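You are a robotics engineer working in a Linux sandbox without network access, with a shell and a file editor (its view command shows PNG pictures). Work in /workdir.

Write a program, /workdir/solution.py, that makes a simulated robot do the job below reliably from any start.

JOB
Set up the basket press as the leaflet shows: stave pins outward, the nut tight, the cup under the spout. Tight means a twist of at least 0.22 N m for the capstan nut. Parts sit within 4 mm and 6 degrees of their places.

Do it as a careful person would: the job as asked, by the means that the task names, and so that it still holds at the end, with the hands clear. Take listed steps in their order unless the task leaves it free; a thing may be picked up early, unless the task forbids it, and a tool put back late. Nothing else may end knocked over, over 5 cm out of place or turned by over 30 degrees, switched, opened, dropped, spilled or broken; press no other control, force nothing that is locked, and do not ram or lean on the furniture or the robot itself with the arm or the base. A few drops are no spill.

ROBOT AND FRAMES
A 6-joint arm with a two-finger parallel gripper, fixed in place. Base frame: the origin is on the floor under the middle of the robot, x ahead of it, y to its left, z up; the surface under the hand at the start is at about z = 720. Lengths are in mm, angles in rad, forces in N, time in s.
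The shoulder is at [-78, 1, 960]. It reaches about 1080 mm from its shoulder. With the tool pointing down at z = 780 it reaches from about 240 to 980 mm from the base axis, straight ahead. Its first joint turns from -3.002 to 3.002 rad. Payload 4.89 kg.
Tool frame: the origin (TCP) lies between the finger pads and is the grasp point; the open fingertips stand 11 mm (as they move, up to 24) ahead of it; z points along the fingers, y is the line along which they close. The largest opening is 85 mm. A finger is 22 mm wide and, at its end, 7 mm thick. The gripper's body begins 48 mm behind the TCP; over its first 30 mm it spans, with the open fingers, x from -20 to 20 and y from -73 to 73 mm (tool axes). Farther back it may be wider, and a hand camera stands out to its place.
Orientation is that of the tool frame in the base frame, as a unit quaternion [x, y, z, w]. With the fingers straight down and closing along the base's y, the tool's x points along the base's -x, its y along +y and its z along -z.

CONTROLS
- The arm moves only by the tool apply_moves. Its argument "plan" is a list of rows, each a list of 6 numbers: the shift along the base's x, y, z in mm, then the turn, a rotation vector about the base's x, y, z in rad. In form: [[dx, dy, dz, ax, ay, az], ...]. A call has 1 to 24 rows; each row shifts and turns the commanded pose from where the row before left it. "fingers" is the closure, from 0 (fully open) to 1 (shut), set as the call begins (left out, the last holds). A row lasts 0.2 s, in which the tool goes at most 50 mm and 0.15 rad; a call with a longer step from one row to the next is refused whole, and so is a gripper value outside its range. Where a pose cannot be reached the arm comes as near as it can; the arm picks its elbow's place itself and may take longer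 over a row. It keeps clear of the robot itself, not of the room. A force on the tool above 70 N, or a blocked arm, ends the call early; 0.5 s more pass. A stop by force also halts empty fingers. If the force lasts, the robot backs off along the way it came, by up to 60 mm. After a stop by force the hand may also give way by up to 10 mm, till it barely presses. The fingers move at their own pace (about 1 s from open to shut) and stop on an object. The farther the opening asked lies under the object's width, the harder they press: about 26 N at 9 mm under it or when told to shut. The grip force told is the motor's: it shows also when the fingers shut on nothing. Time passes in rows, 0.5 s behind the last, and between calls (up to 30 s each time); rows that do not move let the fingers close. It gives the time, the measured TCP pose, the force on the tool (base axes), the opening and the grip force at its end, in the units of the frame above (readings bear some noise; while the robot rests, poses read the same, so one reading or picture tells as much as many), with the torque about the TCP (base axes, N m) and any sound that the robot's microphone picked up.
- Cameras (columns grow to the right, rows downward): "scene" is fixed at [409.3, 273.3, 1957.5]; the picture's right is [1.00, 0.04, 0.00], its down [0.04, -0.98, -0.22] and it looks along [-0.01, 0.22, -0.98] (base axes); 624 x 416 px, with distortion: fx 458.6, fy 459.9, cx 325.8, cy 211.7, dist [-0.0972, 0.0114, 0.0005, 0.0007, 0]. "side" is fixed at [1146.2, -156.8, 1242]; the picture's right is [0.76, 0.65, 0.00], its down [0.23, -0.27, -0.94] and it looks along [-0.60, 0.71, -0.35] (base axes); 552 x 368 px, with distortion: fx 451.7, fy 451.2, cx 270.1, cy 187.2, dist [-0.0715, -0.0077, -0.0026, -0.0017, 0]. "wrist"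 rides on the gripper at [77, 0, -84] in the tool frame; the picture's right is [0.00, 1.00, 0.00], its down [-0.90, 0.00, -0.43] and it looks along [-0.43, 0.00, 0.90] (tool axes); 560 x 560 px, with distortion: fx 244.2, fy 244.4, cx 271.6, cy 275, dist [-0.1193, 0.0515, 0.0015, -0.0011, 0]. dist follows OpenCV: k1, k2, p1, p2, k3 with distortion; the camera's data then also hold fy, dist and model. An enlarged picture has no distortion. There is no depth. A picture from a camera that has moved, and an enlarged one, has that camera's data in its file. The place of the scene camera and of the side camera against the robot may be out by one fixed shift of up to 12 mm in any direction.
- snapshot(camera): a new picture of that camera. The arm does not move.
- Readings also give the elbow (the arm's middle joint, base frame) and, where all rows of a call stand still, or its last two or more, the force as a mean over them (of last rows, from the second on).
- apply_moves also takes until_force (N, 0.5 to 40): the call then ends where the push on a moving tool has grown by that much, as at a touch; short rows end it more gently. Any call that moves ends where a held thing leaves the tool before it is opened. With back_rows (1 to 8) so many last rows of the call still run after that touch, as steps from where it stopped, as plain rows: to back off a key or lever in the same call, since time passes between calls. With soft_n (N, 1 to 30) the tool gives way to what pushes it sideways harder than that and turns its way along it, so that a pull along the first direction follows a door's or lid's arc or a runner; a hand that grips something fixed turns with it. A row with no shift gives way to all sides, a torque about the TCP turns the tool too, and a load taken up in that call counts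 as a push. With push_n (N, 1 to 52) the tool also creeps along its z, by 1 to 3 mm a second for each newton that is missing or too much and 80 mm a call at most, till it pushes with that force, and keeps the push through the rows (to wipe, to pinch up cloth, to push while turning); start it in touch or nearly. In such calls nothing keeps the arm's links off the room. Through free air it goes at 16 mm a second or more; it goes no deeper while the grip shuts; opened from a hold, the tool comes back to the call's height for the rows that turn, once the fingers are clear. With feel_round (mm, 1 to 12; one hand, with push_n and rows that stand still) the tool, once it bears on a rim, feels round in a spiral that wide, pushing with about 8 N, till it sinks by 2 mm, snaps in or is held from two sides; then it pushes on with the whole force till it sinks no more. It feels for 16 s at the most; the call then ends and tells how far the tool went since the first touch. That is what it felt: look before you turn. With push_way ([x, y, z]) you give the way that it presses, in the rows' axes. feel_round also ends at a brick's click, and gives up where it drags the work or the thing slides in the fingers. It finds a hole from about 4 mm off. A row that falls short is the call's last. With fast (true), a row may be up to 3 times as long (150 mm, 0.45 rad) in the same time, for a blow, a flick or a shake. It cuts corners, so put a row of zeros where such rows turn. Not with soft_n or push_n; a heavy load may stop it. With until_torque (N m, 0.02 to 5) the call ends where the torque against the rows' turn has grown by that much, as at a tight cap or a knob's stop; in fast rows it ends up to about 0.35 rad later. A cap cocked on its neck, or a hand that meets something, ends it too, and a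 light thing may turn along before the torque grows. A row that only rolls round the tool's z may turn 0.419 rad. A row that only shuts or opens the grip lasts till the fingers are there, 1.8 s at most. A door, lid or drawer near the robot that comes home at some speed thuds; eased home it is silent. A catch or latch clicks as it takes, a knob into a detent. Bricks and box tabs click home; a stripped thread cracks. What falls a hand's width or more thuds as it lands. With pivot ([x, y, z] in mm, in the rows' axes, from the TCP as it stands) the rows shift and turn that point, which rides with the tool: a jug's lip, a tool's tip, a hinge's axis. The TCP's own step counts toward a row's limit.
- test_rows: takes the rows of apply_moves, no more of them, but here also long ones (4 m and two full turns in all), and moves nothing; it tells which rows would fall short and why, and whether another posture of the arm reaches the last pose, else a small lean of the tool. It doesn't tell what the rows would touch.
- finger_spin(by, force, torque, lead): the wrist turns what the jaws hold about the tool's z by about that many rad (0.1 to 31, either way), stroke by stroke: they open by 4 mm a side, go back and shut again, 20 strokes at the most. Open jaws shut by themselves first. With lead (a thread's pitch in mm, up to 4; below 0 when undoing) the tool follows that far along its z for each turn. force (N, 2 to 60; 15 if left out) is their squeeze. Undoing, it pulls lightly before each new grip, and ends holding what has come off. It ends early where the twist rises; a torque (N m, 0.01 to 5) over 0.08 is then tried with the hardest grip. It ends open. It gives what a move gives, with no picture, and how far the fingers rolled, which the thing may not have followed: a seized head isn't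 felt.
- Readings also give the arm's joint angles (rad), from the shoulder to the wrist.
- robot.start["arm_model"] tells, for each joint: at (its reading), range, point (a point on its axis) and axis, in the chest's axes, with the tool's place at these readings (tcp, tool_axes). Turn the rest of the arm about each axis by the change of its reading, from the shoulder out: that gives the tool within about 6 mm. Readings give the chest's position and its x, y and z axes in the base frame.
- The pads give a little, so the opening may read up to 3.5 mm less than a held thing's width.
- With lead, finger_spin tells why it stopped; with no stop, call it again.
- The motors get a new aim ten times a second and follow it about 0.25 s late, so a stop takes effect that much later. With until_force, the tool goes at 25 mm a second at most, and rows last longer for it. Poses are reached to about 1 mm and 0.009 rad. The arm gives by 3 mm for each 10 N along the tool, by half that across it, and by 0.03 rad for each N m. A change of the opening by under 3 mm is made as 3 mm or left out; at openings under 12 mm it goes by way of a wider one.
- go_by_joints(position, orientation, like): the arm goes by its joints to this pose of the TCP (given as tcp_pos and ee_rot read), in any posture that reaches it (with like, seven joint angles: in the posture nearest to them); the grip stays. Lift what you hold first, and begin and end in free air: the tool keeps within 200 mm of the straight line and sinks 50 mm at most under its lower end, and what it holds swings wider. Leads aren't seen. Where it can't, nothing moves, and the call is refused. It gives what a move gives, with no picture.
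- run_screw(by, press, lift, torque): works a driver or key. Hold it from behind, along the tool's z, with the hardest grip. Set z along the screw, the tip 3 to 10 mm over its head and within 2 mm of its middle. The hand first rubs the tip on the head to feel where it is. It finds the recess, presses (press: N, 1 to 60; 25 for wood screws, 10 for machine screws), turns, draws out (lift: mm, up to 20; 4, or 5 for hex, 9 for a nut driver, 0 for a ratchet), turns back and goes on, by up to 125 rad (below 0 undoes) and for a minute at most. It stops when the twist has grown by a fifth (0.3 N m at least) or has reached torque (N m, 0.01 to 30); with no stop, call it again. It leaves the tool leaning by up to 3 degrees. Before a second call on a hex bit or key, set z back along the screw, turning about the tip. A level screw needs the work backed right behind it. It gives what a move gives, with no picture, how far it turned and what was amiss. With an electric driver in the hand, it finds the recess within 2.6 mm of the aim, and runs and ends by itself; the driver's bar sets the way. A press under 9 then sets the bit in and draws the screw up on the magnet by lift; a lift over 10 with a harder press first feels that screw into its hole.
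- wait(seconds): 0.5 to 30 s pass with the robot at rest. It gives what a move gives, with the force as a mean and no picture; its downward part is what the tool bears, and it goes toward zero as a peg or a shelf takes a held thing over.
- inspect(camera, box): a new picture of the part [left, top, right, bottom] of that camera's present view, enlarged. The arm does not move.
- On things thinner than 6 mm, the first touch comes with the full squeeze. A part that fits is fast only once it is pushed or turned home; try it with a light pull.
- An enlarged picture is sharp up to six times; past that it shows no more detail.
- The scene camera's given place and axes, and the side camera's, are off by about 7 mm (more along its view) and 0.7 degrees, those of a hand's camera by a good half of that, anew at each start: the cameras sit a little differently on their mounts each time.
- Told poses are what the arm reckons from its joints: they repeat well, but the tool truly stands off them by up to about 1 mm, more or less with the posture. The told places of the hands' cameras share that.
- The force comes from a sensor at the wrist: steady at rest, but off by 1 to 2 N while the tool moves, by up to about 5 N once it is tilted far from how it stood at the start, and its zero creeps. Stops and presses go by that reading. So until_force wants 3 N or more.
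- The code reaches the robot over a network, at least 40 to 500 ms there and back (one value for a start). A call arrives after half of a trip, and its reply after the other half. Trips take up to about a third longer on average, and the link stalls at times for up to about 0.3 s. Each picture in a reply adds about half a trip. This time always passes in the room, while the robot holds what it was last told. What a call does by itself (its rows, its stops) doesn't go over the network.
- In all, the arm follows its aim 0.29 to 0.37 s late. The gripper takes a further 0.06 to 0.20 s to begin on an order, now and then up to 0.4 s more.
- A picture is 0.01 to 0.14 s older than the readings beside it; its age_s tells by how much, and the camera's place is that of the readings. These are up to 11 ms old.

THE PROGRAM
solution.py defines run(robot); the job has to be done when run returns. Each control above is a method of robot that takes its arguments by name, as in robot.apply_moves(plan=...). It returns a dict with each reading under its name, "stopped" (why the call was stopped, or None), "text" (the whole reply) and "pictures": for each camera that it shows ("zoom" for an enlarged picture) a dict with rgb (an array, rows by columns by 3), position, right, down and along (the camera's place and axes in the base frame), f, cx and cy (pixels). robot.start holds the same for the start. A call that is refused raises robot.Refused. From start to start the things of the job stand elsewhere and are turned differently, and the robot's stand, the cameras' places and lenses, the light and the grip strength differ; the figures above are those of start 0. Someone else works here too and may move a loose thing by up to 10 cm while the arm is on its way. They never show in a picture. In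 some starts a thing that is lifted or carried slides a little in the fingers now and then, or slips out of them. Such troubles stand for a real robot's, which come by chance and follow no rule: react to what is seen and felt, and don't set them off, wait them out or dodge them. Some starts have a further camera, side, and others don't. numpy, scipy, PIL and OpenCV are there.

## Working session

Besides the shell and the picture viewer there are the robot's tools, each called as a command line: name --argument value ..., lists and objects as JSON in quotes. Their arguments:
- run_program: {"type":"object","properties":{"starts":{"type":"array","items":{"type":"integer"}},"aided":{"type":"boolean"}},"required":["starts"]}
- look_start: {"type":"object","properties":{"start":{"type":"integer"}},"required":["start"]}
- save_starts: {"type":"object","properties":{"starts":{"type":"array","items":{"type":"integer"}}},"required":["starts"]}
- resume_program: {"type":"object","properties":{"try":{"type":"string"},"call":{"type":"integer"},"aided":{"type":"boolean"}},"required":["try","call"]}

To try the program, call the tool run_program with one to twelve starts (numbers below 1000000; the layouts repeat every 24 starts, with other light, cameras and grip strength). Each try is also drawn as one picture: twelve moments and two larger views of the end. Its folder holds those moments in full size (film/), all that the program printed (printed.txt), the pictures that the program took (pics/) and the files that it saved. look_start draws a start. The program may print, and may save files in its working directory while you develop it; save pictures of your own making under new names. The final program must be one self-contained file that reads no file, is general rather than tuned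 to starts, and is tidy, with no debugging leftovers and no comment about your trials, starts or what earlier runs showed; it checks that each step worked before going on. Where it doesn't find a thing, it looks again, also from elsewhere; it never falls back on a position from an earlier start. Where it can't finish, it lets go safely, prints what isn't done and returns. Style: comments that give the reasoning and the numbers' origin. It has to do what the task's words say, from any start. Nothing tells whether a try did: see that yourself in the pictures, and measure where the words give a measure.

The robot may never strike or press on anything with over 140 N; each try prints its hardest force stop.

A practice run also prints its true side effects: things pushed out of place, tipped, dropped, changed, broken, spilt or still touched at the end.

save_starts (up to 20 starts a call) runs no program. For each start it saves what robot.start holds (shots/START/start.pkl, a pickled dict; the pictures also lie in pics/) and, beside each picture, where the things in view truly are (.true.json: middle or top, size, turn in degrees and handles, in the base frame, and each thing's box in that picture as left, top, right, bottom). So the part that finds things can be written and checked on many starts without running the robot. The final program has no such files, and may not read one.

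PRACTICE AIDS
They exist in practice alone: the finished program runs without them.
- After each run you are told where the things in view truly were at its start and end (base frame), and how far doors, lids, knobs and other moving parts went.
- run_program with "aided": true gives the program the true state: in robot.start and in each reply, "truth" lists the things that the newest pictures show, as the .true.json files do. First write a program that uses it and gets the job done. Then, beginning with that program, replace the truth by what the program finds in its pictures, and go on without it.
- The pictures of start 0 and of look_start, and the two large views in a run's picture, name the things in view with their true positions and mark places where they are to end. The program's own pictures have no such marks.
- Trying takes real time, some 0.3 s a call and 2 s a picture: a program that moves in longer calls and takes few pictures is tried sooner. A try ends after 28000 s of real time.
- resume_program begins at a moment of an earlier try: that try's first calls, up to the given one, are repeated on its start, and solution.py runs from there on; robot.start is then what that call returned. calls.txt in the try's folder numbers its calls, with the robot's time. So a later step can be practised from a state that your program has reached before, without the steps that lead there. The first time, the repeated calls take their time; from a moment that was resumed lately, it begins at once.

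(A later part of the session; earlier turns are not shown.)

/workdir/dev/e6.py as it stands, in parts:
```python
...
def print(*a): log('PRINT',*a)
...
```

View /tmp/m.png

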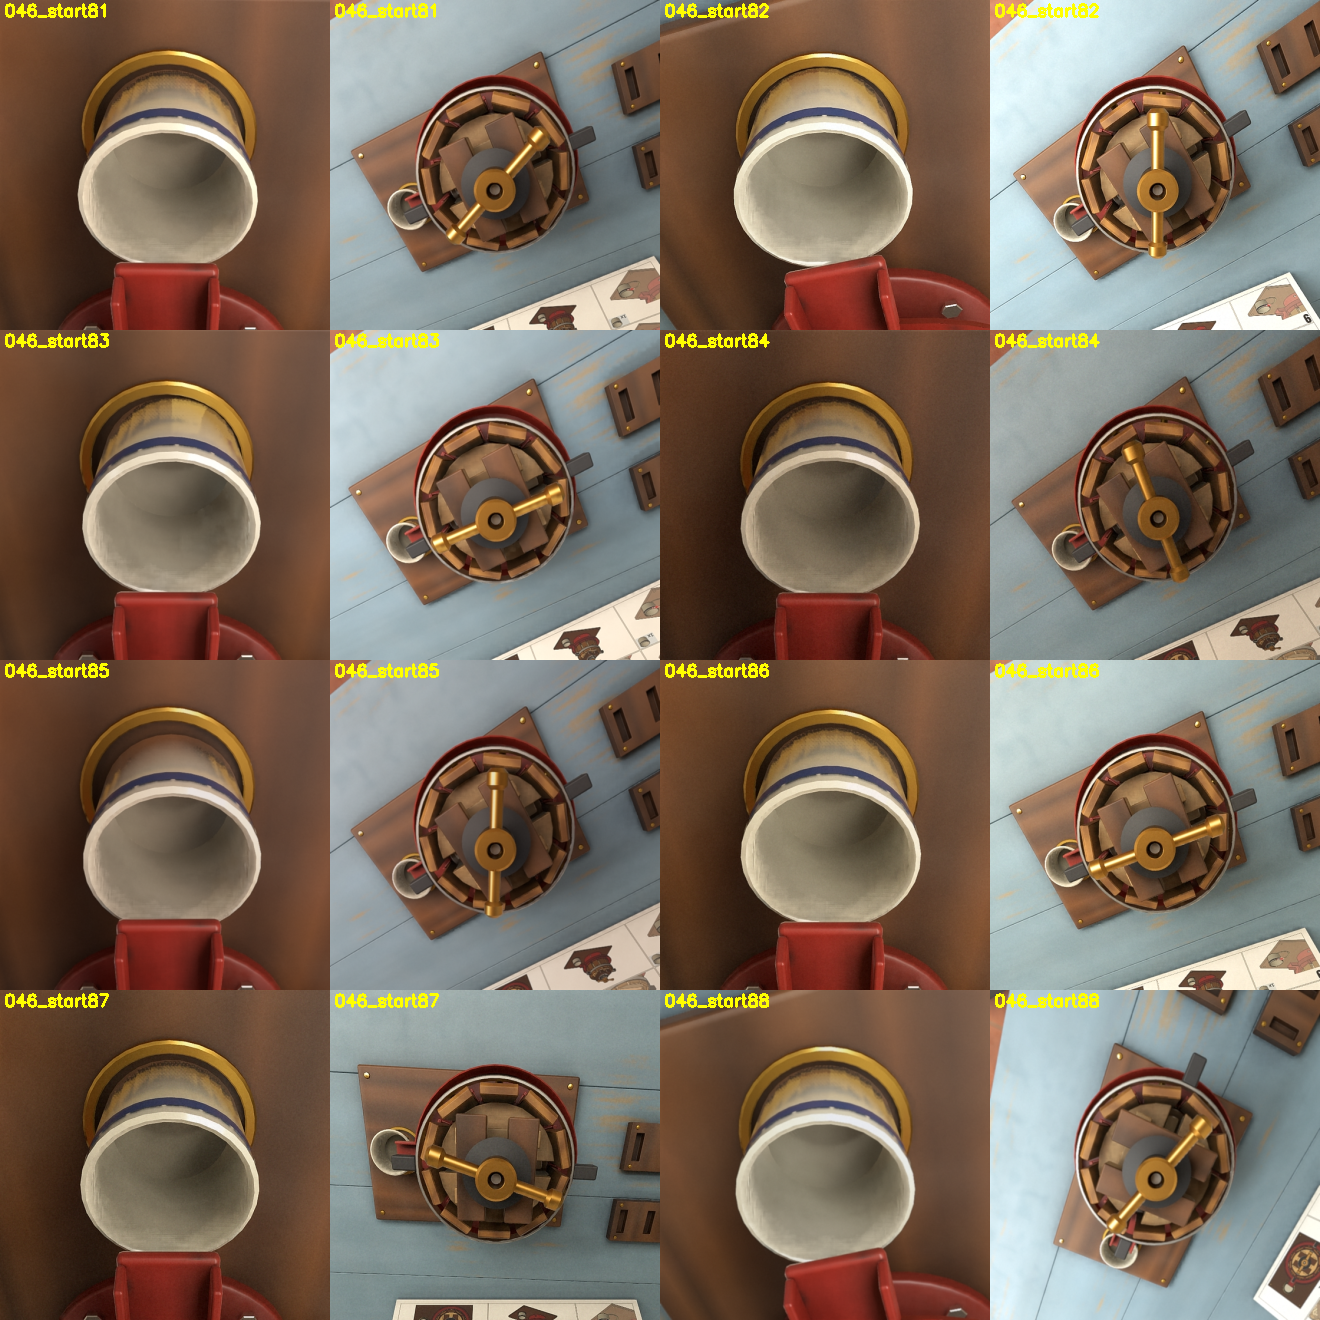

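```bash
cd /workdir/dev; cat > t52.py <<'E'
import numpy as np
# x y yaw: 10 staves, hoop, bag, plate, block, bag, plate (true end places told after runs 045 and 046)
D={
73:"397 732 -72 262 731 72 288 653 144 330 639 -180 263 689 108 372 767 -36 289 768 36 397 688 -108 330 780 0 372 653 -144 330 709 0 330 743 1 330 678 -180 307 708 0 331 677 -179 331 742 0",
74:"653 12 54 732 -96 -162 653 -71 126 732 37 -18 640 -30 90 688 -96 162 780 -29 -90 768 12 -54 689 38 18 767 -71 -126 711 -30 -90 676 -29 90 677 -30 89 708 -7 91 744 -30 -90 743 -28 -90",
75:"781 162 -9 721 42 135 834 60 -117 708 124 63 821 141 -45 802 29 -153 759 22 171 701 81 99 739 155 27 840 103 -81 771 92 135 792 117 -45 748 68 135 785 77 -44 746 70 134 794 115 -45",
76:"281 590 -180 321 717 -36 213 682 72 239 603 144 239 717 36 347 681 -72 213 638 107 322 603 -143 280 730 0 347 638 -108 279 659 180 280 693 0 282 693 0 259 659 -178 279 627 180 281 627 180",
77:"641 303 -9 579 183 135 699 245 -81 692 201 -116 661 171 -153 679 284 -45 566 265 63 560 222 99 618 163 171 597 296 27 629 233 135 653 258 -44 654 256 -45 614 248 -44 606 211 135 608 208 135",
78:"697 -76 -153 714 36 -45 633 49 27 727 -46 -117 735 -4 -81 676 55 -9 602 18 63 654 -84 170 595 -25 99 615 -64 135 663 -13 135 687 9 -47 642 -39 135 649 1 135 641 -38 135 689 8 -46",
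79:"654 -248 -27 572 -262 45 685 -279 -62 672 -361 -135 692 -323 -99 560 -343 117 611 -242 8 590 -374 153 553 -300 81 633 -381 -171 622 -311 45 646 -334 -135 646 -334 -135 607 -329 46 598 -289 46 599 -289 45",
80:"630 -330 -90 538 -397 162 582 -263 -18 582 -397 -162 617 -288 -54 489 -329 90 503 -372 126 538 -263 18 503 -288 54 617 -372 -126 561 -331 90 592 -329 -90 592 -330 -90 560 -352 -89 527 -330 89 528 -330 90",
81:"544 148 135 626 136 -153 562 260 27 582 128 171 605 267 -8 524 187 99 531 231 63 664 209 -81 656 166 -117 643 248 -45 594 197 135 617 222 -46 571 176 134 577 214 135 571 175 135 617 221 -45",
82:"722 113 135 840 173 -81 833 130 -117 803 99 -153 701 152 98 739 225 27 760 93 171 821 212 -45 708 194 63 782 233 -9 771 161 135 748 140 134 748 141 135 754 179 135 793 187 -45 795 184 -45",
83:"595 187 99 633 261 27 734 209 -81 714 248 -45 602 230 63 675 268 -9 727 166 -117 615 148 135 697 136 -153 654 128 171 666 198 -45 641 175 134 688 221 -45 680 181 134 687 221 -44 642 175 135",
84:"637 194 63 763 131 -117 630 152 99 650 113 135 732 100 -153 668 225 27 689 93 171 750 212 -45 712 233 -9 769 173 -81 698 163 135 677 139 135 724 185 -45 717 147 -45 724 185 -45 678 139 136",
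85:"632 -396 -162 681 -330 -90 588 -263 18 540 -330 90 588 -397 162 553 -371 126 553 -288 54 667 -289 -54 632 -263 -18 668 -371 -126 610 -329 -90 578 -328 90 576 -330 90 611 -351 92 643 -328 -90 643 -328 -90",
86:"560 222 99 699 244 -81 641 303 -9 619 163 171 567 265 63 662 171 -153 679 283 -45 692 201 -117 598 296 27 579 183 135 630 234 -45 654 257 -45 653 255 -44 646 218 -44 608 211 135 607 210 135",
87:"531 -431 -135 492 -452 -171 449 -444 153 431 -332 45 418 -414 117 411 -371 81 470 -312 9 543 -350 -63 551 -393 -99 513 -320 -28 480 -382 -135 505 -404 -134 458 -358 45 465 -397 45 458 -359 45 504 -405 -135",
88:"820 354 -45 708 335 63 760 234 171 738 367 27 721 254 135 782 373 -9 803 241 -153 841 315 -81 833 272 -117 701 293 99 771 303 135 748 281 134 748 281 135 754 319 135 794 328 -44 794 327 -45"}
wrap=lambda a,p:(a+p/2)%p-p/2
for s,t in D.items():
    A=np.array(t.split(),float).reshape(16,3);c=A[:10,:2].mean(0);yaw=45*round(A[10,2]/45);a=np.radians(yaw)
    P=(A[:,:2]-c)@np.array([[np.cos(a),-np.sin(a)],[np.sin(a),np.cos(a)]])
    b=np.degrees(np.arctan2(P[:10,1],P[:10,0]));b0=18+36*np.round((b-18)/36)
    st=np.linalg.norm(P[:10]-70.3*np.c_[np.cos(np.radians(b0)),np.sin(np.radians(b0))],axis=1).max()
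    pin=abs(wrap(A[:10,2]+90-yaw-b0,360)).max()
    off=lambda i,x,y:np.hypot(abs(P[i,0])-x,abs(P[i,1])-y)
    print(s,'slots',len(set(b0%360)),'stave %.1f pin-out %.0f deg | hoop %.1f | bags %.1f | plates %.1f | block %.1f | turn %.0f'%(st,pin,off(10,0,0),max(off(11,0,33),off(14,0,33)),max(off(12,0,33),off(15,0,33)),off(13,22,0),abs(wrap(A[10:,2]-yaw,180)).max()))
E
python3 t52.py; grep -c "left the fingers" ../runs/04[56]_start*/printed.txt; cat ../runs/04[56]_start*/printed.txt | sort | uniq -c | sort -rn; for d in ../runs/04[56]_start*; do cmp -s $d/solution.py ../solution.py || echo differs $d; done
```

```text
73 slots 10 stave 1.4 pin-out 0 deg | hoop 1.0 | bags 1.0 | plates 1.4 | block 2.2 | turn 1
74 slots 10 stave 0.9 pin-out 0 deg | hoop 1.0 | bags 1.3 | plates 1.4 | block 2.2 | turn 1
75 slots 10 stave 0.9 pin-out 0 deg | hoop 0.4 | bags 2.6 | plates 0.9 | block 1.3 | turn 1
76 slots 10 stave 0.9 pin-out 1 deg | hoop 1.5 | bags 1.2 | plates 1.8 | block 1.2 | turn 2
77 slots 10 stave 1.0 pin-out 1 deg | hoop 0.4 | bags 1.4 | plates 2.9 | block 0.9 | turn 1
78 slots 10 stave 1.2 pin-out 1 deg | hoop 2.1 | bags 1.2 | plates 1.7 | block 0.5 | turn 2
79 slots 10 stave 0.8 pin-out 1 deg | hoop 0.4 | bags 1.3 | plates 1.0 | block 2.2 | turn 1
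80 slots 10 stave 1.1 pin-out 0 deg | hoop 1.6 | bags 1.3 | plates 1.1 | block 0.1 | turn 1
81 slots 10 stave 1.1 pin-out 1 deg | hoop 1.0 | bags 0.7 | plates 1.5 | block 1.2 | turn 1
82 slots 10 stave 1.2 pin-out 1 deg | hoop 1.4 | bags 1.8 | plates 2.0 | block 1.7 | turn 1
83 slots 10 stave 0.8 pin-out 0 deg | hoop 1.4 | bags 1.0 | plates 0.8 | block 1.6 | turn 1
84 slots 10 stave 1.4 pin-out 0 deg | hoop 2.0 | bags 1.1 | plates 1.4 | block 1.4 | turn 1
85 slots 10 stave 0.9 pin-out 0 deg | hoop 0.8 | bags 2.0 | plates 1.8 | block 1.1 | turn 2
86 slots 10 stave 1.0 pin-out 0 deg | hoop 1.0 | bags 2.1 | plates 1.4 | block 1.0 | turn 1
87 slots 10 stave 0.8 pin-out 1 deg | hoop 0.9 | bags 1.5 | plates 0.7 | block 0.6 | turn 1
88 slots 10 stave 1.0 pin-out 0 deg | hoop 0.9 | bags 0.9 | plates 0.8 | block 1.2 | turn 1
../runs/045_start73/printed.txt:0
../runs/045_start74/printed.txt:0
../runs/045_start75/printed.txt:0
../runs/045_start76/printed.txt:4
../runs/045_start77/printed.txt:0
../runs/045_start78/printed.txt:1
../runs/045_start79/printed.txt:3
../runs/045_start80/printed.txt:4
../runs/046_start81/printed.txt:0
../runs/046_start82/printed.txt:2
../runs/046_start83/printed.txt:0
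../runs/046_start84/printed.txt:1
../runs/046_start85/printed.txt:0
../runs/046_start86/printed.txt:0
../runs/046_start87/printed.txt:0
../runs/046_start88/printed.txt:0
     16 The press is set up.
      9 Trying again: the stave has left the fingers.
      4 Trying again: the block has left the fingers.
      2 Trying again: the stave isn't where it was.
      2 Trying again: the stave isn't seen in its place.
      2 Trying again: the stave has slid too far in the fingers.
      2 Trying again: the plate isn't between the fingers as planned.
      2 Trying again: the bag has moved since it was seen.
      1 Trying again: the stave needs another grip.
      1 Trying again: the nut isn't between the fingers as planned.
      1 Trying again: the hoop isn't between the fingers as planned.
      1 Trying again: the hoop has left the fingers.
      1 Trying again: the disc has left the fingers.
      1 Trying again: the cup isn't between the fingers as planned.
      1 Trying again: the block isn't seen in its place.
      1 Trying again: the block isn't between the fingers as planned.
      1 Trying again: the bag isn't seen in its place.
      1 Trying again: the bag isn't between the fingers as planned.
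```

```bash
cd /workdir; grep -nE "TIGHT|0\.22|twist" solution.py | head -30; n=$(grep -n "def tighten" solution.py | cut -d: -f1); [ -n "$n" ] && sed -n "$n,$((n+45))p" solution.py; tail -32 solution.py
```

```text
273:         "disc": (0.24, 0.08, 0.14, 0.10), "cup": (0.36, 0.0, 0.15, 0.08), "nut": (1.15, -0.32, 0.55, 0.22),
380:    sound = (bend > 0.22) & (bend < 2.62) & (length(wrist[..., :2]) > SIDE_OFFSET + 90)
1764:TIGHT = 0.32  # N m: the task's 0.22, with room for the thread's drag (0.04) and the sensor's noise
2286:    def twist(self):
2292:        arm, zero, careful = self.arm, self.twist(), 0
2298:            # A stop takes effect 0.3 s late, and leaves no twist to read. So after one, the nut is
2305:            if arm.torque[2] - zero > TIGHT - 0.03 and self.twist() - zero > TIGHT:
            except Trouble as trouble:
                print(f"Trying again: {trouble}.")
                if self.aim is not None:
                    self.bench.failures.append(self.aim)
                self.aim = None
        raise GiveUp("too many steps have failed")

    def stand_clear(self):
        """Lower whatever is in the hand till it bears on something, let go, and rise."""
        arm = self.arm
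        if self.load:
            with contextlib.suppress(OutOfReach):
                arm.move(shifted(arm.tcp, (TABLE - arm.tcp[2, 3]) * UP), 5, until_force=4)
            arm.grasp(self.grip.slack)
        with contextlib.suppress(OutOfReach):
            arm.move(shifted(arm.tcp, 30 * way_in(arm.tcp)), 6)
            arm.move(within_reach(shifted(arm.tcp, max(0, SAFE + 60 - arm.tcp[2, 3]) * UP)), 30)

    def left_to_do(self):
        kinds = [kind for kind in ORDER if not self.bench or self.bench.open_slots(kind)]
        steps = [f"place the {kind}" + "s" * (COUNTS[kind] > 1) for kind in kinds]
        return steps + ["tighten the nut"] * (not self.tight)


def run(robot):
    job = Job(robot)
    try:
        job.work()
        print("The press is set up.")
    except Exception as reason:  # whatever ends the work, the hand must let go and stand clear
        job.stand_clear()
        print(f"Stopped: {reason}. Not done: {', '.join(job.left_to_do()) or 'to put that right'}.")
```

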